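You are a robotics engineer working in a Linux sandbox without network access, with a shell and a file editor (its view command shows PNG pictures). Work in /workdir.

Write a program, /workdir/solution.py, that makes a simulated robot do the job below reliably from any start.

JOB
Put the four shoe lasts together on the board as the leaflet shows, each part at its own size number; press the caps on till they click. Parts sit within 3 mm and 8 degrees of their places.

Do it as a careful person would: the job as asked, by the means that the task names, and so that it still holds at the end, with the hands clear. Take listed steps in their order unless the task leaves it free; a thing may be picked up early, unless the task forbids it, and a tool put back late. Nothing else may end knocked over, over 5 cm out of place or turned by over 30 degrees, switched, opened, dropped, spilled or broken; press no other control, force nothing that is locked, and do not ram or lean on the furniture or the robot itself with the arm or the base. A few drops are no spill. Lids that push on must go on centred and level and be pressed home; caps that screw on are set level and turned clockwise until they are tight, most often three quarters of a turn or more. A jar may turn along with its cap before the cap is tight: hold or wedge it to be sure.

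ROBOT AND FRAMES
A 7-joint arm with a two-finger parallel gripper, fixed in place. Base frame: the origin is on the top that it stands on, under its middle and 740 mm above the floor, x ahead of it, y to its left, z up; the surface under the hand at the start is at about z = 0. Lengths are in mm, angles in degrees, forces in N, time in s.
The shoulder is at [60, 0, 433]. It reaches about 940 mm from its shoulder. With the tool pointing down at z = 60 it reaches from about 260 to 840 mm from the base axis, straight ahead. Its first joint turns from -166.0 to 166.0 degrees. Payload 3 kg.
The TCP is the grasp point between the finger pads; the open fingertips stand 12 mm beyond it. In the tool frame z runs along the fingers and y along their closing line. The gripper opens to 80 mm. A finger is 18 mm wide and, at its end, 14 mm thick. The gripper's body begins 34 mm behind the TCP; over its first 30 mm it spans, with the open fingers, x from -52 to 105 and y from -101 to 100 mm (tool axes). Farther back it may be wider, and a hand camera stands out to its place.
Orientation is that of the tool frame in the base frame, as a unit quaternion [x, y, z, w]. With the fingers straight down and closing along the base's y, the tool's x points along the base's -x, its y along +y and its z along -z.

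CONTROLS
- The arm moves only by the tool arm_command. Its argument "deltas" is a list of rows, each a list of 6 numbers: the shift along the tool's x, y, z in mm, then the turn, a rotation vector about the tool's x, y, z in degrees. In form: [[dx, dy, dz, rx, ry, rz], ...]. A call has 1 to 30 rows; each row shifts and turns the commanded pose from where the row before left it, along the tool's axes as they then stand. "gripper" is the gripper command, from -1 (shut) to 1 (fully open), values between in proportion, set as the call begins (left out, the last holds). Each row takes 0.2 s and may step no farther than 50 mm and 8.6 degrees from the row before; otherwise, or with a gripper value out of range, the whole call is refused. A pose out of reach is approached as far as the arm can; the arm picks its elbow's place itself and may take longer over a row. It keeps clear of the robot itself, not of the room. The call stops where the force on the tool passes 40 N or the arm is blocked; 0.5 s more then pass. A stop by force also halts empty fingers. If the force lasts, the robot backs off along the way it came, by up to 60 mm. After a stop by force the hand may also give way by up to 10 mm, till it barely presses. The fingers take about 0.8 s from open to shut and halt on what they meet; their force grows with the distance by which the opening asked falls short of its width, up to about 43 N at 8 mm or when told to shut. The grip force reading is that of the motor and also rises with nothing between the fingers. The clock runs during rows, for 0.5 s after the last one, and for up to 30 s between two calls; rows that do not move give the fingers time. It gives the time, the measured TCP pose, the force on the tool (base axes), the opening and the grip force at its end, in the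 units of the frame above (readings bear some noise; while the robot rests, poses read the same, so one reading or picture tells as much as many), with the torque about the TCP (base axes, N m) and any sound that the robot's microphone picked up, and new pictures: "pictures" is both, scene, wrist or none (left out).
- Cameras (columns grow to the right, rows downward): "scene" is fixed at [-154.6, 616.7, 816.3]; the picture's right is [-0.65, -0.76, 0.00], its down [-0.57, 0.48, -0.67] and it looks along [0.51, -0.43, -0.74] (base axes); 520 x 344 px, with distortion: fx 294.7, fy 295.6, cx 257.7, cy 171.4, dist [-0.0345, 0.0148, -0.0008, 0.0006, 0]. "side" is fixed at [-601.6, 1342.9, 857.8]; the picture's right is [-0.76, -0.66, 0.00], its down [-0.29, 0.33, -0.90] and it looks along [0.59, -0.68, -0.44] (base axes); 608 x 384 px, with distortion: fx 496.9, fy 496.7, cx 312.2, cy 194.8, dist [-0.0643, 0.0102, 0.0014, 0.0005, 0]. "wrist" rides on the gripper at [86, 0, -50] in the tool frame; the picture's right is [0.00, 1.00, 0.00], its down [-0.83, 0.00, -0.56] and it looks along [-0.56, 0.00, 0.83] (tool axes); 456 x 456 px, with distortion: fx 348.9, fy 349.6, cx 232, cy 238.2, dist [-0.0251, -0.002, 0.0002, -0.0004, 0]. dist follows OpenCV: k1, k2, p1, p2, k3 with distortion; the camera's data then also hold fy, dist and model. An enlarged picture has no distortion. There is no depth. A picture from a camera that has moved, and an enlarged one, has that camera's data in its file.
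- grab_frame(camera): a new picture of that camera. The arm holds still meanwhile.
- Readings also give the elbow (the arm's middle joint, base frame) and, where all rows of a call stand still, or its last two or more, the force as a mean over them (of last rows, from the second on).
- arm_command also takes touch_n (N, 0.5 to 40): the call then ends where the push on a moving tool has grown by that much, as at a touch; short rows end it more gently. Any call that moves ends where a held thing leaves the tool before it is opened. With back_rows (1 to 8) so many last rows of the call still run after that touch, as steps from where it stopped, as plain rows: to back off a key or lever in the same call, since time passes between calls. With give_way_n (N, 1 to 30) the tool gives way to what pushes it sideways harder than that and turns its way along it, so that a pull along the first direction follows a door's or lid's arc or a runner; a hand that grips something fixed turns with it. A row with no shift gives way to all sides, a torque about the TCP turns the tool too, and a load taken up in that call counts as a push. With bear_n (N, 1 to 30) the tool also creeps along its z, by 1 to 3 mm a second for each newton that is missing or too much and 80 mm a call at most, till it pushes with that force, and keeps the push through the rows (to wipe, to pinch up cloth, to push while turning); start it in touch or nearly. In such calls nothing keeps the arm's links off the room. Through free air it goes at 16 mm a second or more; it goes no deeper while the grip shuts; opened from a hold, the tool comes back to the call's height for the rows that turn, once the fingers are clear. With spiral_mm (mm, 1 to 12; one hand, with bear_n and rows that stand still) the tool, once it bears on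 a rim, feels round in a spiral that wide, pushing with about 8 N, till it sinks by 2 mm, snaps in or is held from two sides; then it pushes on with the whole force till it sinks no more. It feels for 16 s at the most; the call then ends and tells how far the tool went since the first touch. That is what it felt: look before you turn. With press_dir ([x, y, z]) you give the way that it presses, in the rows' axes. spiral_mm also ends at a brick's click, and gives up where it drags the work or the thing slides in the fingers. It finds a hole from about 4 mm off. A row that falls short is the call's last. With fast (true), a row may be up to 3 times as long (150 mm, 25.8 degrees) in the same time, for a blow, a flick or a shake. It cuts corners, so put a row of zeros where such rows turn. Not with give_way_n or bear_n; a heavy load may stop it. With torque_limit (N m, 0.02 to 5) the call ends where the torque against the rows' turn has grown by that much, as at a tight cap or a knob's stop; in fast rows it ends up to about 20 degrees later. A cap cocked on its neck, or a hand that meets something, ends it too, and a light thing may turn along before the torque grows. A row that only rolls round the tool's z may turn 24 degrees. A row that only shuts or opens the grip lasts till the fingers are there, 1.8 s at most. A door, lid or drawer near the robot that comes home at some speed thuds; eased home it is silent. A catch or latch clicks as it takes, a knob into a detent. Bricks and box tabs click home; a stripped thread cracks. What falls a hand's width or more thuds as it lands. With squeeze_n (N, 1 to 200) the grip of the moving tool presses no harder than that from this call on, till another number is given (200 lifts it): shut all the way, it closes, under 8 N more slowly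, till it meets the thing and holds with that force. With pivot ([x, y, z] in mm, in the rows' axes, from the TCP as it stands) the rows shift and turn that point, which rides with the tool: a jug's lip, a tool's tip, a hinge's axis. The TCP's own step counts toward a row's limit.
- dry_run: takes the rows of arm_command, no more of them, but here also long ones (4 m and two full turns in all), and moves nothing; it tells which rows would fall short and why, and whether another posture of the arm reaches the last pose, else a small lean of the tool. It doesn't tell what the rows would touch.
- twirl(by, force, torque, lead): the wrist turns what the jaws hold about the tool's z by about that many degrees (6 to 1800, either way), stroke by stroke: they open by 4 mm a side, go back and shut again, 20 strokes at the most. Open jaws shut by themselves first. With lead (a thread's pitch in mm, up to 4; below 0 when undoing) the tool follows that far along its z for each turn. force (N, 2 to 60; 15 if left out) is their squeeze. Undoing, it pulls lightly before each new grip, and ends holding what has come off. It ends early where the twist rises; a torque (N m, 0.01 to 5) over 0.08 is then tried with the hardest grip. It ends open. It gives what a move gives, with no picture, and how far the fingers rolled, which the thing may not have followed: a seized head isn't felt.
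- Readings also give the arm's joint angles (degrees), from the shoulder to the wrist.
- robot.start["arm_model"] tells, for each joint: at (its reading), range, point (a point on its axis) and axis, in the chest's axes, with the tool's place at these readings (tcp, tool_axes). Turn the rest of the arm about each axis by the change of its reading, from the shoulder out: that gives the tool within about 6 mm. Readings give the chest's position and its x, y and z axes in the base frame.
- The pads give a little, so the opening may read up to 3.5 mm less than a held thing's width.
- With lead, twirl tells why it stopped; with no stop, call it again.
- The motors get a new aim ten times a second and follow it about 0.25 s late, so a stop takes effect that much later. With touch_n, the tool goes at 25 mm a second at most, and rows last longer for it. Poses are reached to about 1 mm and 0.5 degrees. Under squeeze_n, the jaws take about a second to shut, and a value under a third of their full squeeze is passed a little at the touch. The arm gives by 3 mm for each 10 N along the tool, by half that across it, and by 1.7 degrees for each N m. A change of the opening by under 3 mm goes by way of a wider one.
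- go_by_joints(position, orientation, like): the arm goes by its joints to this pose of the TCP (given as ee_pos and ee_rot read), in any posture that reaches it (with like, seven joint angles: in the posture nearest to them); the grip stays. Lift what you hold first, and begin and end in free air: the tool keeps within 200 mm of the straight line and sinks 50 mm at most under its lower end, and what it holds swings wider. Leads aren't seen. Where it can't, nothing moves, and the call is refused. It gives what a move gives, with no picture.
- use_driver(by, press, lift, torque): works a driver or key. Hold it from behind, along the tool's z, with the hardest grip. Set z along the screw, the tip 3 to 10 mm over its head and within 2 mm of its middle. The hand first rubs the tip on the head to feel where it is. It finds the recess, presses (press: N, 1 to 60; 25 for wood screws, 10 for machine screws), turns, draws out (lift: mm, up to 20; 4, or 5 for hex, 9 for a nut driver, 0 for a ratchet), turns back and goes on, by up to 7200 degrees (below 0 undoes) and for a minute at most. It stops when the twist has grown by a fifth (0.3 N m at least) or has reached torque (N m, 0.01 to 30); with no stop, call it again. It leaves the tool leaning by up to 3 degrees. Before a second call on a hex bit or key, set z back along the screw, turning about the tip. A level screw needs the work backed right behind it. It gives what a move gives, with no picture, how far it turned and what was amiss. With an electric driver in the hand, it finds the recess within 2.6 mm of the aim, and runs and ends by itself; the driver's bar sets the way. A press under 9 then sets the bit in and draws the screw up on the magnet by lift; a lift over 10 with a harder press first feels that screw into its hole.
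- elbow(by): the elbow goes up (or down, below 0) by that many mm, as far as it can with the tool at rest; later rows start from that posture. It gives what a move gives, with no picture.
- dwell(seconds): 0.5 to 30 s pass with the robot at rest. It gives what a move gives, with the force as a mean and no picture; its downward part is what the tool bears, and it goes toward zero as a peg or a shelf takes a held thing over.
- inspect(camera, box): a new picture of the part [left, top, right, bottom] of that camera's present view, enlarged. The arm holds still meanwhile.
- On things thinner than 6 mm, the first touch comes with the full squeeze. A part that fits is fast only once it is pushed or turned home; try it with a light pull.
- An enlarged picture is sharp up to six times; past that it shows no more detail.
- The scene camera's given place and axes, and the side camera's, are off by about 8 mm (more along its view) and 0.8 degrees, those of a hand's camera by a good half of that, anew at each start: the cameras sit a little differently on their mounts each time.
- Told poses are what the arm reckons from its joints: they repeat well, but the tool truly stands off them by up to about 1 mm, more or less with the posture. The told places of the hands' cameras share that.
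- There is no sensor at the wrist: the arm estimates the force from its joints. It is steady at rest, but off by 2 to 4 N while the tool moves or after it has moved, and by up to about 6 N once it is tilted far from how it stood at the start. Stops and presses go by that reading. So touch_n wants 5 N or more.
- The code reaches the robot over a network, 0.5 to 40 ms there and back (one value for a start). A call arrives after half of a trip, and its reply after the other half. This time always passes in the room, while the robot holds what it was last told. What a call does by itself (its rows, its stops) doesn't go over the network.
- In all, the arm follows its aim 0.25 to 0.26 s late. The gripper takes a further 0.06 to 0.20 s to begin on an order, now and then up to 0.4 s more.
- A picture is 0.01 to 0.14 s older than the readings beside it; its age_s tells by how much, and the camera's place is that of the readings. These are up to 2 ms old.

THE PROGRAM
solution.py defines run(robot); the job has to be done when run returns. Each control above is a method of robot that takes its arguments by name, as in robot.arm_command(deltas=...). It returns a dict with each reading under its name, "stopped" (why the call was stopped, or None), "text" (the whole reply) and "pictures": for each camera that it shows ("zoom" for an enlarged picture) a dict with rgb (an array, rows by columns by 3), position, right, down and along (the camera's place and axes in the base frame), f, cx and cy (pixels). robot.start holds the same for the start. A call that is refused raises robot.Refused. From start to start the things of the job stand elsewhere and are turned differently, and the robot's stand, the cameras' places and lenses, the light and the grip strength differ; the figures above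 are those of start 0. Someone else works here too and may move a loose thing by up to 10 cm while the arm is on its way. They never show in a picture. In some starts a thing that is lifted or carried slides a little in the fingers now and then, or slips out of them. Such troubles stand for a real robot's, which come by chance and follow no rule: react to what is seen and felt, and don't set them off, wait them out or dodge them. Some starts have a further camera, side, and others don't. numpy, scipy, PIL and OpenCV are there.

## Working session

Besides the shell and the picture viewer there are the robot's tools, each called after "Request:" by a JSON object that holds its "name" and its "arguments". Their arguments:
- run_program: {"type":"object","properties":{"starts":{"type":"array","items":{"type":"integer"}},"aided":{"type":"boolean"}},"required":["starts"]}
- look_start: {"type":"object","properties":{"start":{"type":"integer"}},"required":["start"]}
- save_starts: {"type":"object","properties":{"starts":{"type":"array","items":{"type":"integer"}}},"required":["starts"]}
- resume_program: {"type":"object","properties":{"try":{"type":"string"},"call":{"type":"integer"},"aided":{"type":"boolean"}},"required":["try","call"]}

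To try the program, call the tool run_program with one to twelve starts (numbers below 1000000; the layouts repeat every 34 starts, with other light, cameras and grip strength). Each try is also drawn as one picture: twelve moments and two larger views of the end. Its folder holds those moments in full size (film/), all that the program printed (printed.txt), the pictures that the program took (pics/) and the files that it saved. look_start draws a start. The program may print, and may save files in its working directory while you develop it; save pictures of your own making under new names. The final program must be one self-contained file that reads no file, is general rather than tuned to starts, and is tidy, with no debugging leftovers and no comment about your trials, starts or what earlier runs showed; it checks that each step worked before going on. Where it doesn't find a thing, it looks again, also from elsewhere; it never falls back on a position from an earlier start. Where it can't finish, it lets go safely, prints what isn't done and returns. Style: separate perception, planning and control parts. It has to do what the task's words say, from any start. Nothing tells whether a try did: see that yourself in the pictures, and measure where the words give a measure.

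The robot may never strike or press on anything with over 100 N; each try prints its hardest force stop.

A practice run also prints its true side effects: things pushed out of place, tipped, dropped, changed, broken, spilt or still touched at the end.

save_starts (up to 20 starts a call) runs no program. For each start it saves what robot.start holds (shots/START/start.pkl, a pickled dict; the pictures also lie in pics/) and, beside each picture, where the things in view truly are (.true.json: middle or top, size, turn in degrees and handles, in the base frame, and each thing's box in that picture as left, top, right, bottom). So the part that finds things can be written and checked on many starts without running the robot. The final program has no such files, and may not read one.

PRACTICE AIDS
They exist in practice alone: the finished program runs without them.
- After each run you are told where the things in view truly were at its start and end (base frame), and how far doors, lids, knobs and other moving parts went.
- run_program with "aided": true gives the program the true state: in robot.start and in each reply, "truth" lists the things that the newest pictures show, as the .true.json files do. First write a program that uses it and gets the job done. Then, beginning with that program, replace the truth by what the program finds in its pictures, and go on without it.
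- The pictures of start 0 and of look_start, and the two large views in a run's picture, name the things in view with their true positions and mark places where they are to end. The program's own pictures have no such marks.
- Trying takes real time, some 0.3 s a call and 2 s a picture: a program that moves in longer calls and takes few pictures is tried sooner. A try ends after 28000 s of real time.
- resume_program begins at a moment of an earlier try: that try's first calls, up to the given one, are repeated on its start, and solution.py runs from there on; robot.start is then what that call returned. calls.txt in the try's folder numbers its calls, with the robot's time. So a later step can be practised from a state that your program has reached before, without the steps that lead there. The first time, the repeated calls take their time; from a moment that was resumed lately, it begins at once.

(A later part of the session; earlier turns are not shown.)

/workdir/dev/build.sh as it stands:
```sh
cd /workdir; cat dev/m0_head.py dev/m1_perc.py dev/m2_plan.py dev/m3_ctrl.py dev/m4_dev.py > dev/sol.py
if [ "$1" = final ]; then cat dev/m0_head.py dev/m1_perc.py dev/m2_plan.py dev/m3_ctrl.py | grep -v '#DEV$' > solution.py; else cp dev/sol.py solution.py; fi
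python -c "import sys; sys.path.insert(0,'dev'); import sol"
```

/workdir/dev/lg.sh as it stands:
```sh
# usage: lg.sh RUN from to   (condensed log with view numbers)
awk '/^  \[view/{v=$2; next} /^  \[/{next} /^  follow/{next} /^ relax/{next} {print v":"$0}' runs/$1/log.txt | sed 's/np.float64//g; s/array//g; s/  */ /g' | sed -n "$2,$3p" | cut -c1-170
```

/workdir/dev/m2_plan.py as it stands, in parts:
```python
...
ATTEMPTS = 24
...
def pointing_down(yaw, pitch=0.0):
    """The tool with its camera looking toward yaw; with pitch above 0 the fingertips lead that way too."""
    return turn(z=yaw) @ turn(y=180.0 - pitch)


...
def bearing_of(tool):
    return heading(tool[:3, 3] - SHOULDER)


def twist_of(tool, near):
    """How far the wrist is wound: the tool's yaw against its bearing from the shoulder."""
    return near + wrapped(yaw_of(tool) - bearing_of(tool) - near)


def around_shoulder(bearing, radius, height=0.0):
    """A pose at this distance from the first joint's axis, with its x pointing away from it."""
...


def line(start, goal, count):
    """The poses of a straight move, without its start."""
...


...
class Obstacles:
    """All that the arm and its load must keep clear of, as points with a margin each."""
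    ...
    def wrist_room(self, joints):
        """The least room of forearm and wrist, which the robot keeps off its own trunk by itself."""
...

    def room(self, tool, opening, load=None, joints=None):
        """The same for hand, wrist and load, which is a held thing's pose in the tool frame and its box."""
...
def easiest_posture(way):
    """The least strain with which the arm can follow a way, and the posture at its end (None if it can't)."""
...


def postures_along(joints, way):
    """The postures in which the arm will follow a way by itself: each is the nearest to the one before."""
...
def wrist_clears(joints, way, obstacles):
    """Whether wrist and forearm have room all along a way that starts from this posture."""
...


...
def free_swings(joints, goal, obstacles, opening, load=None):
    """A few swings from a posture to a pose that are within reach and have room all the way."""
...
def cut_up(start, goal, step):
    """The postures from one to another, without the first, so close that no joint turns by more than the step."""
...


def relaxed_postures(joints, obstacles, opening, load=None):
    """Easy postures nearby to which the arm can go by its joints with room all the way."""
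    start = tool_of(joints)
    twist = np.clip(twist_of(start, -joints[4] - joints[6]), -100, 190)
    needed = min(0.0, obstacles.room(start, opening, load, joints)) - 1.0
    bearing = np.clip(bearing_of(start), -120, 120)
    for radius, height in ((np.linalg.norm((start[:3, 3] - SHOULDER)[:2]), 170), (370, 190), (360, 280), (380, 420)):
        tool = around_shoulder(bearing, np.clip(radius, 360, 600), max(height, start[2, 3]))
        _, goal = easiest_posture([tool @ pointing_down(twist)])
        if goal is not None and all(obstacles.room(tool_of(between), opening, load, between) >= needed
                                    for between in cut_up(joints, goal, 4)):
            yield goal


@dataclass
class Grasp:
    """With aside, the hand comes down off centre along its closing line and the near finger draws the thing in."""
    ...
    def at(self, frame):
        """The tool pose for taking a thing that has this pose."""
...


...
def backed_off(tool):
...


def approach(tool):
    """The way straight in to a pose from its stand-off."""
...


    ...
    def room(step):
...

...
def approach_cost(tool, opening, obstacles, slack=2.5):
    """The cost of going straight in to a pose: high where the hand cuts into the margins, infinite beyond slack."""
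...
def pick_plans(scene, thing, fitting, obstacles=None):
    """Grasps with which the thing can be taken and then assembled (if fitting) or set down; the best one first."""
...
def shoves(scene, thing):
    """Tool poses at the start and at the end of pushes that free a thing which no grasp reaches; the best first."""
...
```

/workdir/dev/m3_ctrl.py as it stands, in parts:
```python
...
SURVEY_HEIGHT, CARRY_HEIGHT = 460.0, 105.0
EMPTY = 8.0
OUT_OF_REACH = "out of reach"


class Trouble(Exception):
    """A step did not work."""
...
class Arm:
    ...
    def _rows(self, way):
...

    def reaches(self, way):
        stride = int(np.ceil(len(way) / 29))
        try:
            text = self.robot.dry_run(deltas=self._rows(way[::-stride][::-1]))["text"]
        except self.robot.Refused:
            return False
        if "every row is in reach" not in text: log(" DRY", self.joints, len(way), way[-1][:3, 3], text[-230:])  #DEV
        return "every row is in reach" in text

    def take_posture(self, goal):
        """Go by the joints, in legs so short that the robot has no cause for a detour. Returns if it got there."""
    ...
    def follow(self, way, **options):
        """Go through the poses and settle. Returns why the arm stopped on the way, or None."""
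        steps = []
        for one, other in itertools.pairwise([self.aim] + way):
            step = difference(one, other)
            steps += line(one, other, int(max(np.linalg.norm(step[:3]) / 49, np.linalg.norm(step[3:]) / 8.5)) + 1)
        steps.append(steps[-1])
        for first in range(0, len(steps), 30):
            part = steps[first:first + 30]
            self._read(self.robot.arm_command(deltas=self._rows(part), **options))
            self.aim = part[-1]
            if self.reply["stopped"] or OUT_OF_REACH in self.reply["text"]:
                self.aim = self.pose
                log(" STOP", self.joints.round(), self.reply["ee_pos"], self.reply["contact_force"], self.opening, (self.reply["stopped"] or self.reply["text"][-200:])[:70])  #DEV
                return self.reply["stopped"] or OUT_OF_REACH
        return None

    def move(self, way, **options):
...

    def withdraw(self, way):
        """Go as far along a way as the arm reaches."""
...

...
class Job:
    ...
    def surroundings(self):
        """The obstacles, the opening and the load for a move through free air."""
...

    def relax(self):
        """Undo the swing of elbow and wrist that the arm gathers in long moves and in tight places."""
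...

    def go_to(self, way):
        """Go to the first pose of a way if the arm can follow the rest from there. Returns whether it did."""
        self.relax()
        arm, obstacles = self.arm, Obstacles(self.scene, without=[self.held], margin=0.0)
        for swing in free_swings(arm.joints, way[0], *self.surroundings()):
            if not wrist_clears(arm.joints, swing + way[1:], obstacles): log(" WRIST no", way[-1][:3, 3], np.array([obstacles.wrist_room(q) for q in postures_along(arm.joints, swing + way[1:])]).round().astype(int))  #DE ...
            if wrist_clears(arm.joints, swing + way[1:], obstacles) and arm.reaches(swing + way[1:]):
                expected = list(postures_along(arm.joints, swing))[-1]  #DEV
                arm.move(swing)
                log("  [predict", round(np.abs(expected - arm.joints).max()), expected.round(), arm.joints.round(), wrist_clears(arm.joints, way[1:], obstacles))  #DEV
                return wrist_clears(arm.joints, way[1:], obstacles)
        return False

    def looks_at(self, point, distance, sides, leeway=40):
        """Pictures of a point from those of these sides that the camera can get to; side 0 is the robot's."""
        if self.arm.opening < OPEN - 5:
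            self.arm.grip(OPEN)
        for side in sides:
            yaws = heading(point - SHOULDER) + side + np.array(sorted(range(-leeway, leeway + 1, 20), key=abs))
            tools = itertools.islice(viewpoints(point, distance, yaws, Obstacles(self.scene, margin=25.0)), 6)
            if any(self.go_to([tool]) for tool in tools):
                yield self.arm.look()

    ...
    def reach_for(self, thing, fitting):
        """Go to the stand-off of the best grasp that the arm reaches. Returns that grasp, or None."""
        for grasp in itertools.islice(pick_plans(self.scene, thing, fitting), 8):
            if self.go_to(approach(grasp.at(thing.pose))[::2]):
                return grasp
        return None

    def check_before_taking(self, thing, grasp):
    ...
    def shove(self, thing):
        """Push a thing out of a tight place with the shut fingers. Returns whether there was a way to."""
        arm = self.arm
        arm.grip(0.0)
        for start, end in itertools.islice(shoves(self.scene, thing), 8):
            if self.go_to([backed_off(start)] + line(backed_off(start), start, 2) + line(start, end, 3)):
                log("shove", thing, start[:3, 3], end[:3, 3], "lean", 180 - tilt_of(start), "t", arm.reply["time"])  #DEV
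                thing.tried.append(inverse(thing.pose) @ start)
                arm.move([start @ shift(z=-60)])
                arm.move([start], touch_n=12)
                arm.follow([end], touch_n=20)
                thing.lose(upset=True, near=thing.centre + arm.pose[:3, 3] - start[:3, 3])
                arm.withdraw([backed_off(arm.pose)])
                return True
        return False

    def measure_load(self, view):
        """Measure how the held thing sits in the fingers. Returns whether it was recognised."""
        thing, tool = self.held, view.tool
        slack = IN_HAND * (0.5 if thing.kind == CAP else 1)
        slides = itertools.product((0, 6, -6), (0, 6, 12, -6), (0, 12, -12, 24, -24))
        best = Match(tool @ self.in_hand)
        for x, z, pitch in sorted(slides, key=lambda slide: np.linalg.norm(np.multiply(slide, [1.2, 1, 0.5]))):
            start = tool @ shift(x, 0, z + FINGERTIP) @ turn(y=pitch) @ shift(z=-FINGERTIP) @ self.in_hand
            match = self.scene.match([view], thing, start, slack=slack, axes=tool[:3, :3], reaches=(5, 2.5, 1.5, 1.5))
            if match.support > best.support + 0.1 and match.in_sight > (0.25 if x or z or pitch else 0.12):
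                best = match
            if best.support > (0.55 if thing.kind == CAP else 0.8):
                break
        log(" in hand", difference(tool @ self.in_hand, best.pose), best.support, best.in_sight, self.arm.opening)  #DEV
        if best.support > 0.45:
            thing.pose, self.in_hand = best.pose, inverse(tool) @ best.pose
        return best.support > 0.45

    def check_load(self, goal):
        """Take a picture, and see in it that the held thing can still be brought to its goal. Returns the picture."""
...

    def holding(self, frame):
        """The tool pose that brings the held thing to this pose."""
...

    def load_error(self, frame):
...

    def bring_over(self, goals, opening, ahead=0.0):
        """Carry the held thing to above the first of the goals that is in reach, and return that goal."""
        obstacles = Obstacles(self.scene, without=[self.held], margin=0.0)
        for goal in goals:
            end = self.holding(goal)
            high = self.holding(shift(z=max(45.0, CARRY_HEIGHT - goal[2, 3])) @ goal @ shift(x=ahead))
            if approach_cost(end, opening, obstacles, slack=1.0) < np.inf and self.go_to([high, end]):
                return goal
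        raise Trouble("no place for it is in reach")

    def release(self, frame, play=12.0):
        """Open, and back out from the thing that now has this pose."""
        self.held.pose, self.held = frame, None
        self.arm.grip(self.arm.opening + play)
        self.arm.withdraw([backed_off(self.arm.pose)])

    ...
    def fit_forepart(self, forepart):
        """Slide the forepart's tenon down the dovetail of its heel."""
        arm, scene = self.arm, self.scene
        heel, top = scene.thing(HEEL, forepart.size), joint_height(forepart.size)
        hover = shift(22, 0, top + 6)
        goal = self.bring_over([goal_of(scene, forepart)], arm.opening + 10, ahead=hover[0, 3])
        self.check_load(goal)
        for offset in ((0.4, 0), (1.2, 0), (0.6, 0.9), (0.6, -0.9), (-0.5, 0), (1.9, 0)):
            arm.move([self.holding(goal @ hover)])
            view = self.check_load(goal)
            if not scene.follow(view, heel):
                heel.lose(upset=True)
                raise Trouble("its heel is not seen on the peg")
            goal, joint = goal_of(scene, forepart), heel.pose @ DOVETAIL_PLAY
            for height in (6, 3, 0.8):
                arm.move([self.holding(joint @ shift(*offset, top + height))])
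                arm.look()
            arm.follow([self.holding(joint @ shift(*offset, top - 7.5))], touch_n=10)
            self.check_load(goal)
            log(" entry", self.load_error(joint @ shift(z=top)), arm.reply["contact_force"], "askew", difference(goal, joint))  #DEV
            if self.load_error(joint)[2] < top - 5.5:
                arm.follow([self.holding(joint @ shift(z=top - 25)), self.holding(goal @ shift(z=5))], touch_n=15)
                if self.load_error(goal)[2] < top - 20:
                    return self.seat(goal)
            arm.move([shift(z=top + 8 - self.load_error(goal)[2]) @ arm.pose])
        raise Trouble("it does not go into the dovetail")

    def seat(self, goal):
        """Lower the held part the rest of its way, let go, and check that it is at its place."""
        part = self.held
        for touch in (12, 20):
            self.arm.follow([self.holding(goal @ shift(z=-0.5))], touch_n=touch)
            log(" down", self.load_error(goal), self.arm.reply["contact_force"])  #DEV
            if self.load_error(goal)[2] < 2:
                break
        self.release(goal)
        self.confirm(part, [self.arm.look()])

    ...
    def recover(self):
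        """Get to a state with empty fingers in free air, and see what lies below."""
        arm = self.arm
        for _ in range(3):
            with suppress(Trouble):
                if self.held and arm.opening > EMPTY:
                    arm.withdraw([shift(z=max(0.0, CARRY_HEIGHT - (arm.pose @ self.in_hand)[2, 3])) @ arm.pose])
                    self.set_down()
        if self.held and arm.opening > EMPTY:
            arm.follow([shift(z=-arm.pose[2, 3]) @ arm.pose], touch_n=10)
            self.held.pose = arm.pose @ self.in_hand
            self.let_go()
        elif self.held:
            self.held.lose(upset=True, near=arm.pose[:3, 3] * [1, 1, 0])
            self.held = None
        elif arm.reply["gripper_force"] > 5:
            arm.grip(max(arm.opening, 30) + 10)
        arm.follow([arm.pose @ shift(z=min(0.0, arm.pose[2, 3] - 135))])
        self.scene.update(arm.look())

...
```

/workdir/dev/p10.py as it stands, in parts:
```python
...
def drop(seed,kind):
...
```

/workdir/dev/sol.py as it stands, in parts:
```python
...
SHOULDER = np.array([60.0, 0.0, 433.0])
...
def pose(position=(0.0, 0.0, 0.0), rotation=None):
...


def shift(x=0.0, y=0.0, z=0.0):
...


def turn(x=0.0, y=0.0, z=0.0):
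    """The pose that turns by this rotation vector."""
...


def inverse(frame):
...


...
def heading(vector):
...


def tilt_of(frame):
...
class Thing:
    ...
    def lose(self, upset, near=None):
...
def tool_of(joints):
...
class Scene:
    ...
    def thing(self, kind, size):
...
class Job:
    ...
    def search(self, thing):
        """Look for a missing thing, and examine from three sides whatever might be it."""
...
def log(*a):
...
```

```bash
cd /workdir && export OMP_NUM_THREADS=1 OPENBLAS_NUM_THREADS=1 && python - <<'E'
p='dev/m2_plan.py'; s=open(p).read()
a=s.index("def relaxed_postures"); b=s.index("@dataclass\nclass Grasp")
s=s[:a]+'''def joints_have_room(joints, goal, obstacles, opening, load):
    """Whether the arm can go by its joints from one posture to another with room all the way."""
    needed = min(0.0, obstacles.room(tool_of(joints), opening, load, joints)) - 1.0
    return goal is not None and all(obstacles.room(tool_of(between), opening, load, between) >= needed
                                    for between in cut_up(joints, goal, 4))


def relaxed_postures(joints, obstacles, opening, load=None):
    """Easy postures nearby to which the arm can go by its joints."""
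    start = tool_of(joints)
    twist = np.clip(twist_of(start, -joints[4] - joints[6]), -100, 190)
    bearing = np.clip(bearing_of(start), -120, 120)
    for radius, height in ((np.linalg.norm((start[:3, 3] - SHOULDER)[:2]), 170), (370, 190), (360, 280), (380, 420)):
        tool = around_shoulder(bearing, np.clip(radius, 360, 600), max(height, start[2, 3]))
        _, goal = easiest_posture([tool @ pointing_down(twist)])
        if joints_have_room(joints, goal, obstacles, opening, load):
            yield goal


def entry_postures(joints, way, obstacles, opening, load=None):
    """Postures above the start of a way that suit all of that way, and to which the arm can go by its joints."""
    needed = min(0.0, obstacles.room(way[0], opening, load)) - 1.0
    for rise in (40, 120, 200, 280):
        ascent = line(way[0], shift(z=rise) @ way[0], rise // 40)
        _, goal = easiest_posture([way[-1], ascent[-1]])
        if (all(obstacles.room(tool, opening, load) >= needed for tool in ascent)
                and joints_have_room(joints, goal, obstacles, opening, load)):
            yield goal


'''+s[b:]
open(p,'w').write(s)

p='dev/m3_ctrl.py'; s=open(p).read()
s=s.replace('''    def reaches(self, way):
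        stride = int(np.ceil(len(way) / 29))
        try:
            text = self.robot.dry_run(deltas=self._rows(way[::-stride][::-1]))["text"]
''','''    def reaches(self, way):
        """Ask the robot, in as many rows as it takes at once, since long rows may jump to another posture."""
        count = max(1, ROWS // len(way))
        steps = [step for ends in itertools.pairwise([self.aim] + way) for step in line(*ends, count)]
        stride = int(np.ceil(len(steps) / ROWS))
        try:
            text = self.robot.dry_run(deltas=self._rows(steps[::-stride][::-1]))["text"]
''')
s=s.replace('''        for first in range(0, len(steps), 30):
            part = steps[first:first + 30]
''','''        for first in range(0, len(steps), ROWS):
            part = steps[first:first + ROWS]
''')
s=s.replace("EMPTY = 8.0\n","EMPTY = 8.0\nROWS = 30\n")
a=s.index("    def go_to(self, way):"); b=s.index("    def looks_at(")
s=s[:a]+'''    def can_follow(self, way):
        obstacles = Obstacles(self.scene, without=[self.held], margin=0.0)
        if not wrist_clears(self.arm.joints, way, obstacles): log(" WRIST no", way[-1][:3, 3], np.array([obstacles.wrist_room(q) for q in postures_along(self.arm.joints, way)]).round().astype(int))  #DEV
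        return wrist_clears(self.arm.joints, way, obstacles) and self.arm.reaches(way)

    def swing_to(self, way):
        """Go to the first pose of a way if the arm can follow the rest from there. Returns whether it did."""
        self.relax()
        for swing in free_swings(self.arm.joints, way[0], *self.surroundings()):
            if self.can_follow(swing + way[1:]):
                self.arm.move(swing)
                return len(way) == 1 or self.can_follow(way[1:])
        return False

    def fold_to(self, way):
        """The same by the joints, for a way that needs a posture into which the arm doesn't swing by itself."""
        self.relax()
        goal = next(entry_postures(self.arm.joints, way, *self.surroundings()), None)
        log(" fold", self.arm.joints, goal, way[-1][:3, 3])  #DEV
        if goal is None or not self.arm.take_posture(goal) or not self.can_follow(way):
            return False
        self.arm.move(way[:1])
        return self.can_follow(way[1:])

    def first_in_reach(self, options, way_of):
        """Go to the start of the way of the first option that the arm can follow. Returns that option, or None."""
        options, again = itertools.tee(options)
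        for go_to, option in itertools.chain(zip([self.swing_to] * 8, options), zip([self.fold_to] * 3, again)):
            if go_to(way_of(option)):
                return option
        return None

'''+s[b:]
s=s.replace("if any(self.go_to([tool]) for tool in tools):","if any(self.swing_to([tool]) for tool in tools):")
s=s.replace('''        for grasp in itertools.islice(pick_plans(self.scene, thing, fitting), 8):
            if self.go_to(approach(grasp.at(thing.pose))[::2]):
                return grasp
        return None
''','''        grasps = pick_plans(self.scene, thing, fitting)
        return self.first_in_reach(grasps, lambda grasp: approach(grasp.at(thing.pose))[::2])
''')
a=s.index("        for start, end in itertools.islice(shoves"); b=s.index("    def measure_load")
s=s[:a]+'''        push = self.first_in_reach(shoves(self.scene, thing), lambda ends: approach(ends[0])[::2] + line(*ends, 3))
        if push:
            start, end = push
            log("shove", thing, start[:3, 3], end[:3, 3], "lean", 180 - tilt_of(start), "t", arm.reply["time"])  #DEV
            thing.tried.append(inverse(thing.pose) @ start)
            arm.move([start @ shift(z=-60)])
            arm.move([start], touch_n=12)
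            arm.follow([end], touch_n=20)
            thing.lose(upset=True, near=thing.centre + arm.pose[:3, 3] - start[:3, 3])
            arm.withdraw([backed_off(arm.pose)])
        return bool(push)

'''+s[b:]
a=s.index("        for goal in goals:\n            end = self.holding(goal)"); b=s.index("    def release(")
s=s[:a]+'''
        def descent(goal):
            high = shift(z=max(45.0, CARRY_HEIGHT - goal[2, 3])) @ goal @ shift(x=ahead)
            return [self.holding(high), self.holding(goal)]

        free = (goal for goal in goals if approach_cost(self.holding(goal), opening, obstacles, slack=1.0) < np.inf)
        reached = self.first_in_reach(free, descent)
        if reached is None:
            raise Trouble("no place for it is in reach")
        return reached

'''+s[b:]
s=s.replace("((0.4, 0), (1.2, 0), (0.6, 0.9), (0.6, -0.9), (-0.5, 0), (1.9, 0))","((0.5, 0), (1.5, 0), (2.3, 0), (1.0, 0.9), (1.0, -0.9), (-0.5, 0), (3.1, 0))")
s=s.replace('''            if self.load_error(joint)[2] < top - 5.5:
                arm.follow([self.holding(joint @ shift(z=top - 25)), self.holding(goal @ shift(z=5))], touch_n=15)
                if self.load_error(goal)[2] < top - 20:
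                    return self.seat(goal)
''','''            if self.load_error(joint)[2] < top - 5.5 and self.slide_down(joint @ shift(z=top - 25), goal):
                return self.seat(goal)
''')
s=s.replace('''    def seat(self, goal):''','''    def slide_down(self, halfway, goal):
        """Lower a forepart in the dovetail, and rock it where it binds. Returns whether it got most of the way."""
        for rock in (-2.5, 2.5, 0.0):
            self.arm.follow([self.holding(halfway), self.holding(goal @ shift(z=5))], touch_n=15)
            if self.load_error(goal)[2] < 15:
                return True
            self.check_load(goal)
            log(" binds", self.load_error(goal))  #DEV
            halfway = goal @ shift(z=self.load_error(goal)[2] + 3) @ turn(y=rock)
        return False

    def seat(self, goal):''')
s=s.replace('''        elif self.held:
            self.held.lose(upset=True, near=arm.pose[:3, 3] * [1, 1, 0])
''','''        elif self.held:
            if self.held.failures < ATTEMPTS / 6:
                self.held.tried.pop()  # one slip does not yet speak against a grasp
            self.held.lose(upset=True, near=arm.pose[:3, 3] * [1, 1, 0])
''')
open(p,'w').write(s)
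E
sh dev/build.sh; grep -n "go_to" dev/m3_ctrl.py; cat > dev/p13.py <<'E'
from p10 import *
for kind,seed in [('heel',60),('heel',107),('heel',127)]:
    s,sc,th=drop(seed,kind); ob=Obstacles(sc,margin=10.)
    for g in itertools.islice(pick_plans(sc,th,False),3):
        way=approach(g.at(th.pose))[::2]; out=[]
        for b,tw in ((0,0),(40,0),(-40,0),(0,100),(-30,-80)):
            j=easiest_posture([around_shoulder(heading(th.centre-SHOULDER)+b,370,250)@pointing_down(tw,-10)])[1]
            e=next(entry_postures(j,way,ob,80.),None); out.append(None if e is None else round(tool_of(e)[2,3]-way[0][2,3]))
        print(seed,'lean %.0f'%(180-tilt_of(way[0])),easiest_posture(way)[1].round(),out)
E
python dev/p13.py; sh dev/lg.sh 019_start7 1 60 | grep -n "heel 27"; grep -n "view 1[0-9] t\|view 2[0-9] t" runs/019_start7/log.txt | tr '\n' ' '
```

```text
163:        for go_to, option in itertools.chain(zip([self.swing_to] * 8, options), zip([self.fold_to] * 3, again)):
164:            if go_to(way_of(option)):
60 lean 50 [ 50.  45.   5. 132. 155.  46.   2.] [40, 40, 40, 40, 40]
60 lean 45 [ 62.  44.  -4. 131. 155.  42.  12.] [40, 40, 40, 40, 40]
60 lean 40 [ 67.  44.  -7. 129. 152.  36.  18.] [40, 40, 40, 40, 40]
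107 lean 15 [-101.   37.    9.  156. -157.   29.  -14.] [40, 40, 40, 40, 40]
107 lean 15 [-101.   37.    9.  156. -157.   29.  -14.] [40, 40, 40, 40, 40]
107 lean 15 [ -98.   37.    8.  156. -158.   30.  -11.] [40, 40, 40, 40, 40]
127 lean 15 [  55.   40.  -24.  152.  155.   27. -125.] [40, 40, 40, 40, 40]
127 lean 11 [  64.   42.  -29.  152.  142.   26. -107.] [40, 40, 40, 40, 40]
127 lean 20 [  70.   44.  -32.  155.  160.   35. -119.] [40, 40, 40, 40, 40]
25:21:take heel 27 [157.63 299.88 -0. ] tilt 0.00 cost 1.50 lean 15.00 t 109.60
30:23:TROUBLE heel 27: the arm stopped: stopped in row 28: the held thing left the tool; the commanded pose is now the measured one
31:25:search heel 27 [ 390.2 -108.5 0. ] False [ 161.7 -144.82 25. ]
33:28: identify heel 27 [0.48 0.9 0.38 0.37 0.38 0.39] 101.84 [ 184.08 -149.74 29.6 ]
36:30:TROUBLE heel 27: no grasp reaches it
37:32:search heel 27 [ 137.72 -141.38 19.18] False [ 141.27 -145.03 25. ]
39:35: identify heel 27 [0.45 0.89 0.33 0.35 0.34 0.28] 101.77 [ 183.93 -149.48 29.29]
59:48:TROUBLE heel 27: no grasp reaches it
60:50:search heel 27 [ 137.53 -141.13 19.01] False [ 141.09 -144.9 25. ]
23:  [view 10 t=52.5] 25:  [view 11 t=58.4] 32:  [view 12 t=68.3] 34:  [view 13 t=69.4] 37:  [view 14 t=72.1] 41:  [view 15 t=75.5] 46:  [view 16 t=81.8] 48:  [view 17 t=87.5] 52:  [view 18 t=96.0] 54:  [view 19 t=97.2] 57:  [view 20 t=99.8] 61:  [view 21 t=103.2] 66:  [view 22 t=109.6] 68:  [view 23 t=115.4] 77:  [view 24 t=131.3] 83:  [view 25 t=139.5] 86:  [view 26 t=141.3] 89:  [view 27 t=147.0] 94:  [view 28 t=152.1] 98:  [view 29 t=168.9] 
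```

```bash
cd /workdir && python - <<'E'
p='dev/m3_ctrl.py'; s=open(p).read()
s=s.replace("def first_in_reach(self, options, way_of):","def first_in_reach(self, options, way_of, most=8):")
s=s.replace("zip([self.swing_to] * 8, options)","zip([self.swing_to] * most, options)")
s=s.replace("self.first_in_reach(free, descent)","self.first_in_reach(free, descent, most=40)")
open(p,'w').write(s)
E
sh dev/build.sh; awk '$2>128 && $2<143' runs/019_start7/calls.txt
```

```text
85 130.4 s arm_command
86 131.3 s arm_command
87 131.3 s grab_frame
88 133.1 s arm_command
89 134.7 s go_by_joints
90 136.3 s go_by_joints
91 137.9 s go_by_joints
92 138.0 s dry_run
93 139.5 s arm_command
94 139.5 s grab_frame
95 139.6 s dry_run
96 141.3 s arm_command
97 141.3 s grab_frame
98 141.4 s dry_run
```

Request:
{"name": "resume_program", "arguments": {"try": "019_start7", "call": 94}}

```text
start 7: the program ran to its end; ended at 827 s after 581 calls; force stops 0; side effects: none; picture: runs/022_start7/film.png
truly, at the start (base frame, mm): heel block middle [172.0, -301.0, 30.0], turned -120.0 degrees; last forepart middle [262.0, 331.0, 25.0], turned 152.0 degrees; heel block middle [579.0, 245.0, 32.0], turned -41.0 degrees; last forepart middle [468.0, -337.0, 27.0], turned 142.0 degrees; heel block middle [367.0, -451.0, 33.0], turned 102.0 degrees; last forepart middle [372.0, 463.0, 28.0], turned -105.0 degrees; heel block middle [128.0, 282.0, 35.0], turned 121.0 degrees; last forepart middle [403.0, -215.0, 30.0], turned -82.0 degrees; size cap middle [98.0, 363.0, 6.0], turned 31.0 degrees; size cap middle [268.0, -233.0, 6.0], turned -114.0 degrees; size cap middle [331.0, -390.0, 6.0], turned 41.0 degrees; size cap middle [159.0, 117.0, 6.0], turned 39.0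 degrees
truly, at the end (base frame, mm): heel block middle [388.0, 168.0, 44.0], turned -89.0 degrees; last forepart middle [322.0, 169.0, 39.0], turned -90.0 degrees; heel block middle [390.0, 76.0, 46.0], turned -90.0 degrees; last forepart middle [318.0, 77.0, 41.0], turned -90.0 degrees; heel block middle [394.0, -16.0, 47.0], turned -90.0 degrees; last forepart middle [314.0, -15.0, 42.0], turned -90.0 degrees; heel block middle [397.0, -108.0, 49.0], turned -90.0 degrees; last forepart middle [311.0, -107.0, 44.0], turned -90.0 degrees; size cap middle [394.0, 168.0, 75.0], turned -79.0 degrees; size cap middle [396.0, 76.0, 78.0], turned 16.0 degrees; size cap middle [400.0, -16.0, 81.0], turned 52.0 degrees; size cap middle [404.0, -108.0, 84.0], turned 147.0 degrees; leaflet middle [587.0, -47.0, 133.0], turned -92.0 degrees
heel 27: the arm stopped: stopped in row 5: the held thing left the tool; the commanded pose is now the measured one
forepart 27: the arm stopped: stopped in row 3: the held thing left the tool; the commanded pose is now the measured one
cap 25: it is not between the fingers
cap 27: the arm stopped: stopped in row 8: the held thing left the tool; the commanded pose is now the measured one
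All four lasts are together.
```

```bash
cd /workdir; sh dev/lg.sh 022_start7 1 600 | grep -v "entry\|seated\|down \[\| board\|confirm\| width\|at grasp\|in hand\|hover\|seat \|pressed\|joints allow\|^[0-9]*:ches" | cut -c1-190 | head -70; cat > dev/q.sh <<'E'
sh dev/lg.sh $1 1 2000 | grep -v "entry\|seated\|down \[\| board\|confirm\| width\|at grasp\|in hand\|hover\|seat \|pressed\|joints allow\|^[0-9]*:ches\|as much as was\|^[0-9]*:search.*False \[.*\]$" | cut -c1-170
E
```

```text
9:mount [-0.53 -2.23 -1.62 0.22 -0.1 0.18] 2474 10 [359.09 28.86] -179.97
9:missing ['heel 27']
9:take heel 21 [359.03 166.49 14. ] tilt 0.00 cost 0.00 lean 0.00 t 188.60
11: SWING [ 55.5 3.3 -26.5 161.9 5.6 15.5 23.3] [ 33.19 2.5 -5.49 161.98 0.89 15.54 26.5 ] [ 43. 2.6 -14.9 161.8 2.6 15.9 25.3] None 37.00
15:take heel 25 [359.58 -16.64 14. ] tilt 0.00 cost 0.00 lean 0.00 t 210.00
21:take heel 23 [556.63 221.57 -0. ] tilt 0.00 cost 1.96 lean 5.00 t 232.50
24: set down heel 23 [517.04 298.15 0. ] -54.00 tilt 0.00 lean 5.84
25:search heel 23 [499.01 322.96 29. ] False [498.67 318.61 25. ]
28: identify heel 23 [0.96 0.57 0.49 0.43 0.39 0.44] 0.75 [516.97 297.97 -0.55]
28:take heel 23 [516.75 298.22 -0. ] tilt 0.00 cost 0.70 lean 0.00 t 278.00
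35:search heel 27 [-150. 363.73 0. ] False []
36:search heel 27 [132.93 413.62 0. ] False []
37:search heel 27 [381.74 269.97 0. ] False []
38:search heel 27 [480. 0. 0.] False []
39:search heel 27 [ 381.74 -269.97 0. ] False []
40:search heel 27 [ 132.93 -413.62 0. ] False []
41:search heel 27 [-150. -363.73 0. ] False []
42:search heel 27 [ 27.01 -187.11 0. ] False [ 142.94 -144.33 25. ]
45: identify heel 27 [0.88 0.34 0.36 0.35 0.29] 102.66 [ 183.46 -149.8 29.66]
45:take heel 27 [ 183.46 -149.8 29.66] tilt 102.66 cost 8.85 lean 51.16 t 363.20
48: set down heel 27 [475.71 354.7 50.64] 125.63 tilt 41.99 lean 56.76
49:search heel 27 [504.26 315.8 50.43] False [472.66 332.3 25. ]
52: identify heel 27 [0.96 0.49 0.45 0.42 0.4 ] 0.49 [447.95 352.15 -1.03]
52:take heel 27 [447.94 352.21 -0. ] tilt 0.00 cost 0.00 lean 0.00 t 413.30
54: STOP [ 50. 28. -10. 130. 11. 23. 66.] [475.3, 333.3, 149.5] [-0.3, -0.4, -0.3] 0.00 stopped in row 5: the held thing left the tool; the commanded pose is 
54:TROUBLE heel 27: the arm stopped: stopped in row 5: the held thing left the tool; the commanded pose is now the measured one
56:search heel 27 [475.3 333.3 0. ] False [473.49 330.37 25. ]
59: identify heel 27 [0.96 0.47 0.43 0.45 0.42] 0.78 [448.24 350.15 -1.52]
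59:take heel 27 [448.01 350.39 -0. ] tilt 0.00 cost 0.00 lean 0.00 t 446.60
65:take forepart 21 [242.95 297.32 -0. ] tilt 0.00 cost 0.00 lean 0.00 t 469.20
73: STOP [ 51. 43. -30. 150. -67. -22. -86.] [340.5, 167.5, 40.7] [0.5, -0.7, -0.3] 44.70 stopped in row 2: the force on the tool changed by as much as was aske
74:take forepart 23 [ 439.95 -368.18 0. ] tilt 0.00 cost 0.00 lean 0.00 t 498.10
83:take forepart 25 [413.52 448.49 0. ] tilt 0.00 cost 0.00 lean 0.00 t 530.50
92:take forepart 27 [ 451.46 -210.58 0. ] tilt 0.00 cost 3.14 lean 10.00 t 560.30
95: set down forepart 27 [ 353.46 -300.66 4.06] 50.05 tilt 3.29 lean 8.00
95: STOP [-23. 40. -4. 133. 105. 1. -2.] [376.2, -271.6, 49.2] [-0.9, -0.5, 2.1] 0.00 stopped in row 3: the held thing left the tool; the commanded pose is 
95:TROUBLE forepart 27: the arm stopped: stopped in row 3: the held thing left the tool; the commanded pose is now the measured one
97:search forepart 27 [ 376.2 -271.6 0. ] False [ 386.17 -281.06 25. ]
100: identify forepart 27 [0.98] 0.37 [ 354.71 -315.3 -0.78]
100:take forepart 27 [ 354.52 -315.12 -0. ] tilt 0.00 cost 0.00 lean 0.00 t 603.30
109:take cap 21 [ 97.52 362. -0. ] tilt 0.00 cost 0.00 lean 0.00 t 634.20
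113:take cap 23 [ 267.69 -233.64 -0. ] tilt 0.00 cost 0.00 lean 0.00 t 660.80
117:take cap 25 [ 330.41 -390.19 -0. ] tilt 0.00 cost 0.00 lean 0.00 t 691.10
119:TROUBLE cap 25: it is not between the fingers
120:take cap 25 [ 286.66 -416.41 -0. ] tilt 0.00 cost 0.00 lean 0.00 t 703.30
124:take cap 27 [157.86 111.19 0. ] tilt 0.00 cost 2.95 lean 40.00 t 727.40
127: set down cap 27 [308.77 368.97 0.27] 146.00 tilt 0.94 lean 40.00
128:search cap 27 [308.84 368.92 5.77] False [308.8 369.33 5.5 ]
131: identify cap 27 0.73 ((0.0), ([308.67, 368.56, -0. ]))
131:take cap 27 [308.67 368.56 -0. ] tilt 0.00 cost 0.00 lean 0.00 t 770.70
133: STOP [ 26. 20. 2. 151. 1. 9. -55.] [424.4, 197.9, 128.5] [-1.1, 0.0, 0.6] 0.00 stopped in row 8: the held thing left the tool; the commanded pose is 
133:TROUBLE cap 27: the arm stopped: stopped in row 8: the held thing left the tool; the commanded pose is now the measured one
135:search cap 27 [424.4 197.9 0. ] False [355.17 328.83 5.5 ]
138: identify cap 27 0.72 ((0.0), ([355.41, 327.48, -0. ]))
138:take cap 27 [355.41 327.48 -0. ] tilt 0.00 cost 0.00 lean 0.00 t 801.10
```

```bash
cd /workdir && sh dev/build.sh && cat dev/sol.py dev/x2.py > solution.py
```

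```text
(no output)
```

Request:
{"name": "run_program", "arguments": {"starts": [0,1,8,14], "aided": true}}

```text
start 0: the program ran to its end; ended at 1284 s after 909 calls; force stops 0; side effects: none; picture: runs/023_start0/film.png
truly, at the start (base frame, mm): heel block middle [416.0, -269.0, 30.0], turned -24.0 degrees; last forepart middle [297.0, 326.0, 25.0], turned 175.0 degrees; heel block middle [85.0, 460.0, 32.0], turned -32.0 degrees; last forepart middle [404.0, -376.0, 27.0], turned 5.0 degrees; heel block middle [301.0, -373.0, 33.0], turned 92.0 degrees; last forepart middle [492.0, 475.0, 28.0], turned 70.0 degrees; heel block middle [469.0, 338.0, 35.0], turned -80.0 degrees; last forepart middle [280.0, -186.0, 30.0], turned 102.0 degrees; size cap middle [323.0, 552.0, 6.0], turned -30.0 degrees; size cap middle [603.0, -262.0, 6.0], turned 25.0 degrees; size cap middle [337.0, -262.0, 6.0], turned 104.0 degrees; size cap middle [72.0, 278.0, 6.0], turned 44.0 degrees
truly, at the end (base frame, mm): heel block middle [388.0, 218.0, 44.0], turned -90.0 degrees; last forepart middle [322.0, 219.0, 39.0], turned -89.0 degrees; heel block middle [390.0, 126.0, 46.0], turned -90.0 degrees; last forepart middle [318.0, 127.0, 41.0], turned -89.0 degrees; heel block middle [393.0, 34.0, 47.0], turned -90.0 degrees; last forepart middle [313.0, 35.0, 42.0], turned -89.0 degrees; heel block middle [396.0, -58.0, 49.0], turned -88.0 degrees; last forepart middle [310.0, -57.0, 44.0], turned -91.0 degrees; size cap middle [393.0, 218.0, 75.0], turned 11.0 degrees; size cap middle [396.0, 126.0, 78.0], turned 146.0 degrees; size cap middle [400.0, 34.0, 81.0], turned -24.0 degrees; size cap middle [393.0, -22.0, 20.0], turned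 142.0 degrees; leaflet middle [593.0, 38.0, 133.0], turned -90.0 degrees
heel 23: practice drop
forepart 21: practice drop
forepart 23: practice drop
forepart 25: practice drop
cap 25: practice drop
cap 27: practice drop
cap 27: it does not lie as it seemed to
cap 27: it does not lie as it seemed to
cap 27: it does not lie as it seemed to
cap 27: it does not lie as it seemed to
cap 27: it does not lie as it seemed to
cap 27: it is not between the fingers
cap 27: it is not between the fingers
cap 27: it is not between the fingers
cap 27: it is not between the fingers
cap 27: it is not between the fingers
cap 27: it is not between the fingers
Not done: cap 27

start 1: the program ran to its end; ended at 885 s after 674 calls; force stops 1, the hardest at 40 N; side effects: none; picture: runs/023_start1/film.png
truly, at the start (base frame, mm): heel block middle [231.0, -313.0, 30.0], turned 52.0 degrees; last forepart middle [267.0, 588.0, 25.0], turned 81.0 degrees; heel block middle [336.0, 452.0, 32.0], turned -129.0 degrees; last forepart middle [294.0, -178.0, 27.0], turned 82.0 degrees; heel block middle [171.0, -207.0, 33.0], turned 99.0 degrees; last forepart middle [458.0, 564.0, 28.0], turned -6.0 degrees; heel block middle [29.0, 421.0, 35.0], turned -11.0 degrees; last forepart middle [254.0, -91.0, 30.0], turned -94.0 degrees; size cap middle [140.0, 593.0, 6.0], turned 11.0 degrees; size cap middle [385.0, -238.0, 6.0], turned -90.0 degrees; size cap middle [538.0, -110.0, 6.0], turned 139.0 degrees; size cap middle [360.0, 585.0, 6.0], turned 99.0 degrees; leaflet middle [546.0, 185.0, 133.0], turned -90.0 degrees
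truly, at the end (base frame, mm): heel block middle [338.0, 318.0, 44.0], turned -89.0 degrees; last forepart middle [271.0, 319.0, 39.0], turned -90.0 degrees; heel block middle [340.0, 226.0, 46.0], turned -91.0 degrees; last forepart middle [269.0, 227.0, 41.0], turned -91.0 degrees; heel block middle [343.0, 134.0, 47.0], turned -90.0 degrees; last forepart middle [265.0, 135.0, 42.0], turned -90.0 degrees; heel block middle [346.0, 42.0, 49.0], turned -90.0 degrees; last forepart middle [260.0, 44.0, 44.0], turned -90.0 degrees; size cap middle [343.0, 318.0, 75.0], turned -49.0 degrees; size cap middle [346.0, 226.0, 78.0], turned -151.0 degrees; size cap middle [350.0, 134.0, 81.0], turned -103.0 degrees; size cap middle [353.0, 42.0, 84.0], turned 8.0 degrees; leaflet middle [539.0, 177.0, 133.0], turned -86.0 degrees
heel 21: practice drop
forepart 25: practice drop
forepart 27: the fingers did not close on it
cap 27: practice drop
cap 25: practice drop
cap 25: the arm stopped: stopped in row 16: the force on the tool passed its limit at 40 N (the readings are from after the stop); the commanded pose is now the measured one
cap 25: it is no longer where it was
All four lasts are together.

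start 8: the program ran to its end; ended at 1391 s after 986 calls; force stops 1, the hardest at 40 N; side effects: ls fore21 was dropped, not set down; ls heel25 was dropped, not set down; ls heel27 was dropped, not set down; ls fore23 was dropped, not set down; picture: runs/023_start8/film.png
truly, at the start (base frame, mm): heel block middle [381.0, -53.0, 30.0], turned -29.0 degrees; last forepart middle [181.0, 450.0, 25.0], turned -40.0 degrees; heel block middle [94.0, 366.0, 32.0], turned -118.0 degrees; last forepart middle [745.0, 52.0, 27.0], turned -42.0 degrees; heel block middle [405.0, -152.0, 33.0], turned 110.0 degrees; last forepart middle [151.0, 550.0, 28.0], turned 133.0 degrees; heel block middle [13.0, 492.0, 35.0], turned 122.0 degrees; last forepart middle [540.0, 46.0, 30.0], turned -108.0 degrees; size cap middle [-45.0, 328.0, 6.0], turned 112.0 degrees; size cap middle [597.0, -103.0, 6.0], turned 119.0 degrees; size cap middle [639.0, -87.0, 6.0], turned -53.0 degrees; size cap middle [107.0, 680.0, 6.0], turned 38.0 degrees; leaflet middle [479.0, 357.0, 133.0], turned -45.0 degrees
truly, at the end (base frame, mm): heel block middle [226.0, 322.0, 44.0], turned -45.0 degrees; last forepart middle [179.0, 277.0, 39.0], turned -45.0 degrees; heel block middle [293.0, 259.0, 46.0], turned -45.0 degrees; last forepart middle [241.0, 209.0, 41.0], turned -45.0 degrees; heel block middle [360.0, 196.0, 47.0], turned -46.0 degrees; last forepart middle [304.0, 140.0, 42.0], turned -44.0 degrees; heel block middle [427.0, 133.0, 49.0], turned -45.0 degrees; last forepart middle [365.0, 73.0, 44.0], turned -45.0 degrees; size cap middle [230.0, 326.0, 75.0], turned -119.0 degrees; size cap middle [297.0, 264.0, 78.0], turned 146.0 degrees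; size cap middle [365.0, 200.0, 81.0], turned 2.0 degrees; size cap middle [432.0, 138.0, 84.0], turned -167.0 degrees; leaflet middle [489.0, 348.0, 133.0], turned -47.0 degrees
heel 23: practice drop
heel 23: the arm stopped: stopped in row 2: the force on the tool passed its limit at 40 N (the readings are from after the stop); the commanded pose is now the measured one
heel 25: practice drop
heel 27: the arm stopped: stopped in row 5: the held thing left the tool; the commanded pose is now the measured one
heel 27: practice drop
heel 27: it is not between the fingers
heel 27: it is not between the fingers
forepart 21: practice drop
forepart 23: practice drop
cap 21: practice drop
cap 25: practice drop
cap 25: the fingers did not close on it
cap 25: it is no longer where it was
cap 25: the arm stopped: out of reach
All four lasts are together.

start 14: the program ran to its end; ended at 1509 s after 1157 calls; force stops 0; side effects: ls fore23 was dropped, not set down; ls fore25 was dropped, not set down; ls fore21 was dropped, not set down; ls heel21 was dropped, not set down; picture: runs/023_start14/film.png
truly, at the start (base frame, mm): heel block middle [294.0, -295.0, 30.0], turned -69.0 degrees; last forepart middle [357.0, 317.0, 25.0], turned 26.0 degrees; heel block middle [413.0, 448.0, 32.0], turned 42.0 degrees; last forepart middle [433.0, -300.0, 27.0], turned -5.0 degrees; heel block middle [341.0, -414.0, 33.0], turned 168.0 degrees; last forepart middle [241.0, 294.0, 28.0], turned -2.0 degrees; heel block middle [164.0, 476.0, 35.0], turned -117.0 degrees; last forepart middle [540.0, -449.0, 30.0], turned 162.0 degrees; size cap middle [314.0, 400.0, 6.0], turned 13.0 degrees; size cap middle [32.0, -327.0, 6.0], turned 106.0 degrees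; size cap middle [179.0, -465.0, 6.0], turned 95.0 degrees; size cap middle [491.0, 237.0, 6.0], turned 165.0 degrees; leaflet middle [598.0, -18.0, 133.0], turned -90.0 degrees
truly, at the end (base frame, mm): heel block middle [388.0, 118.0, 44.0], turned -90.0 degrees; last forepart middle [323.0, 119.0, 39.0], turned -90.0 degrees; heel block middle [391.0, 26.0, 46.0], turned -90.0 degrees; last forepart middle [319.0, 28.0, 41.0], turned -91.0 degrees; heel block middle [393.0, -66.0, 47.0], turned -91.0 degrees; last forepart middle [314.0, -64.0, 42.0], turned -91.0 degrees; heel block middle [397.0, -158.0, 49.0], turned -91.0 degrees; last forepart middle [311.0, -156.0, 44.0], turned -91.0 degrees; size cap middle [394.0, 118.0, 75.0], turned -139.0 degrees; size cap middle [398.0, -97.0, 20.0], turned 125.0 degrees; size cap middle [400.0, -66.0, 81.0], turned -175.0 degrees; size cap middle [404.0, -158.0, 84.0], turned -124.0 degrees; leaflet middle [598.0, -18.0, 133.0], turned -90.0 degrees
heel 21: it is no longer where it was
heel 23: the arm stopped: stopped in row 18: the held thing left the tool; the commanded pose is now the measured one
heel 21: practice drop
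forepart 21: it is no longer where it was
forepart 23: practice drop
forepart 25: practice drop
forepart 27: it does not sit at its place
forepart 21: practice drop
forepart 25: it has shifted in the fingers
cap 21: practice drop
cap 25: the arm stopped: stopped in row 7: the held thing left the tool; the commanded pose is now the measured one
cap 23: practice drop
cap 23: the hand does not get at it
cap 23: the hand does not get at it
cap 23: the hand does not get at it
cap 23: the hand does not get at it
forepart 27: it does not sit at its place
Not done: cap 23
```

```bash
cd /workdir; sh dev/lg.sh 023_start0 1 2000 | grep -A40 "DROPPED cap 27" | grep -v "joints allow" | cut -c1-180; echo; sh dev/lg.sh 023_start0 1 2000 | grep -B6 -m2 "cap 27: it is not between" | cut -c1-180
```

```text
160:DROPPED cap 27 [408. -20.7 163.3]
160:TROUBLE cap 27: practice drop
162:search cap 27 [408. -20.7 0. ] False [395.36 -21.17 19.5 ]
165: identify cap 27 0.69 ((0.0), ([394.59, -21.67, 14. ]))
165:take cap 27 [394.59 -21.67 14. ] tilt 0.00 cost 5.49 lean 25.00 t 999.60
166: hover [0. 0. 0. 0. 0. 0.] 0.13 1.00 [ 65.4 29.6 -48. 156.6 -8.7 11.7 118.7]
166:TROUBLE cap 27: it does not lie as it seemed to
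168:search cap 27 [394.59 -21.67 19.5 ] False [395.14 -21.12 19.5 ]
171: identify cap 27 0.69 ((0.0), ([394.47, -21.57, 14. ]))
171:take cap 27 [394.47 -21.57 14. ] tilt 0.00 cost 5.49 lean 25.00 t 1027.70
172: hover [0. 0. 0. 0. 0. 0.] 0.18 1.00 [ 65.5 29.8 -48.1 156.6 -9.1 11.6 118.8]
172:TROUBLE cap 27: it does not lie as it seemed to
174:search cap 27 [394.47 -21.57 19.5 ] False [395.67 -21.25 19.5 ]
177: identify cap 27 0.68 ((0.0), ([394.48, -21.81, 14. ]))
177:take cap 27 [394.48 -21.81 14. ] tilt 0.00 cost 5.49 lean 25.00 t 1056.30
178: hover [0. 0. 0. 0. 0. 0.] 0.16 1.00 [ 65.8 29.9 -48.3 156.9 -8.7 11.1 118.4]
178:TROUBLE cap 27: it does not lie as it seemed to
180:search cap 27 [394.48 -21.81 19.5 ] False [395.14 -21. 19.5 ]
183: identify cap 27 0.68 ((180.0), ([394.33, -21.58, 25. ]))
183:take cap 27 [394.33 -21.58 25. ] tilt 180.00 cost 5.49 lean 25.00 t 1085.70
184: hover [ 0. 0. 0. 0. -0. 0.] 0.17 1.00 [ 65.5 29.6 -48. 156.6 -9. 11.8 118.7]
184:TROUBLE cap 27: it does not lie as it seemed to
186:search cap 27 [394.33 -21.58 19.5 ] False [395.21 -21.01 19.5 ]
189: identify cap 27 0.68 ((0.0), ([394.5 , -21.59, 14. ]))
189:take cap 27 [394.5 -21.59 14. ] tilt 0.00 cost 5.49 lean 25.00 t 1113.70
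190: hover [0. 0. 0. 0. 0. 0.] 0.11 1.00 [ 66. 30.1 -48.2 156.6 -8.7 11.6 118.4]
190:TROUBLE cap 27: it does not lie as it seemed to
192:search cap 27 [394.5 -21.59 19.5 ] False [395.35 -21.03 19.5 ]
195: identify cap 27 0.68 ((0.0), ([394.62, -21.69, 14. ]))
195:take cap 25 [ 397.95 -288.24 -0. ] tilt 0.00 cost 0.00 lean 0.00 t 1135.40
196: hover [ 0.37 0.13 -0. -0. -0. 0. ] 0.94 1.00 [-15.8 27.1 -17.8 143.1 36. 13.5 63. ]
197: at grasp [-0.12 -0.36 -0. 0. -0. 0. ] 0.82 1.00 [ 0.21 -0.25 -0.43 -0.05 -0.05 0.04]
197: width 18.80 20.00 42.60
198: in hand [-0.2 -0.24 -0.43 1.44 -1.21 0. ] 0.91 0.48 18.80
198: seat [ 0.06 -1.55 -0. 0. -0. -0. ] 0.94 1.00
198: pressed [-0. 0.51 -1.11 -0.24 0.52 0.22] [-6.0, 0.4, 25.6] heard: snap
199: confirm cap 25 True [ -0.83 0.01 -0. 0. -0. -49.53] 0.83
199:take cap 27 [394.62 -21.69 14. ] tilt 0.00 cost 10.34 lean 16.96 t 1166.60
200: hover [-0.11 0.16 0. 0. 0. 0. ] 0.68 1.00 [ 60.2 24.7 -43.6 163.9 15.7 -1.9 104.3]
201: at grasp [0. 0. 0. 0. 0. 0.] 0.00 1.00 [-0.31 -0.28 0.04 0.32 -0.07 0.13]
201:TROUBLE cap 27: it is not between the fingers

198: seat [ 0.06 -1.55 -0. 0. -0. -0. ] 0.94 1.00
198: pressed [-0. 0.51 -1.11 -0.24 0.52 0.22] [-6.0, 0.4, 25.6] heard: snap
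199: confirm cap 25 True [ -0.83 0.01 -0. 0. -0. -49.53] 0.83
199:take cap 27 [394.62 -21.69 14. ] tilt 0.00 cost 10.34 lean 16.96 t 1166.60
200: hover [-0.11 0.16 0. 0. 0. 0. ] 0.68 1.00 [ 60.2 24.7 -43.6 163.9 15.7 -1.9 104.3]
201: at grasp [0. 0. 0. 0. 0. 0.] 0.00 1.00 [-0.31 -0.28 0.04 0.32 -0.07 0.13]
201:TROUBLE cap 27: it is not between the fingers
202:take cap 27 [394.5 -21.53 14. ] tilt 0.00 cost 10.34 lean 16.96 t 1186.90
203: hover [-0.04 -0.16 -0. 0. 0. -0. ] 0.64 1.00 [ 57.7 23.6 -46.8 164.2 -4.6 -2.1 119.2]
204: at grasp [0. 0. 0. 0. 0. 0.] 0.00 1.00 [ 0.18 -0.29 0.28 -0. 0.01 -0.04]
204:TROUBLE cap 27: it is not between the fingers
```

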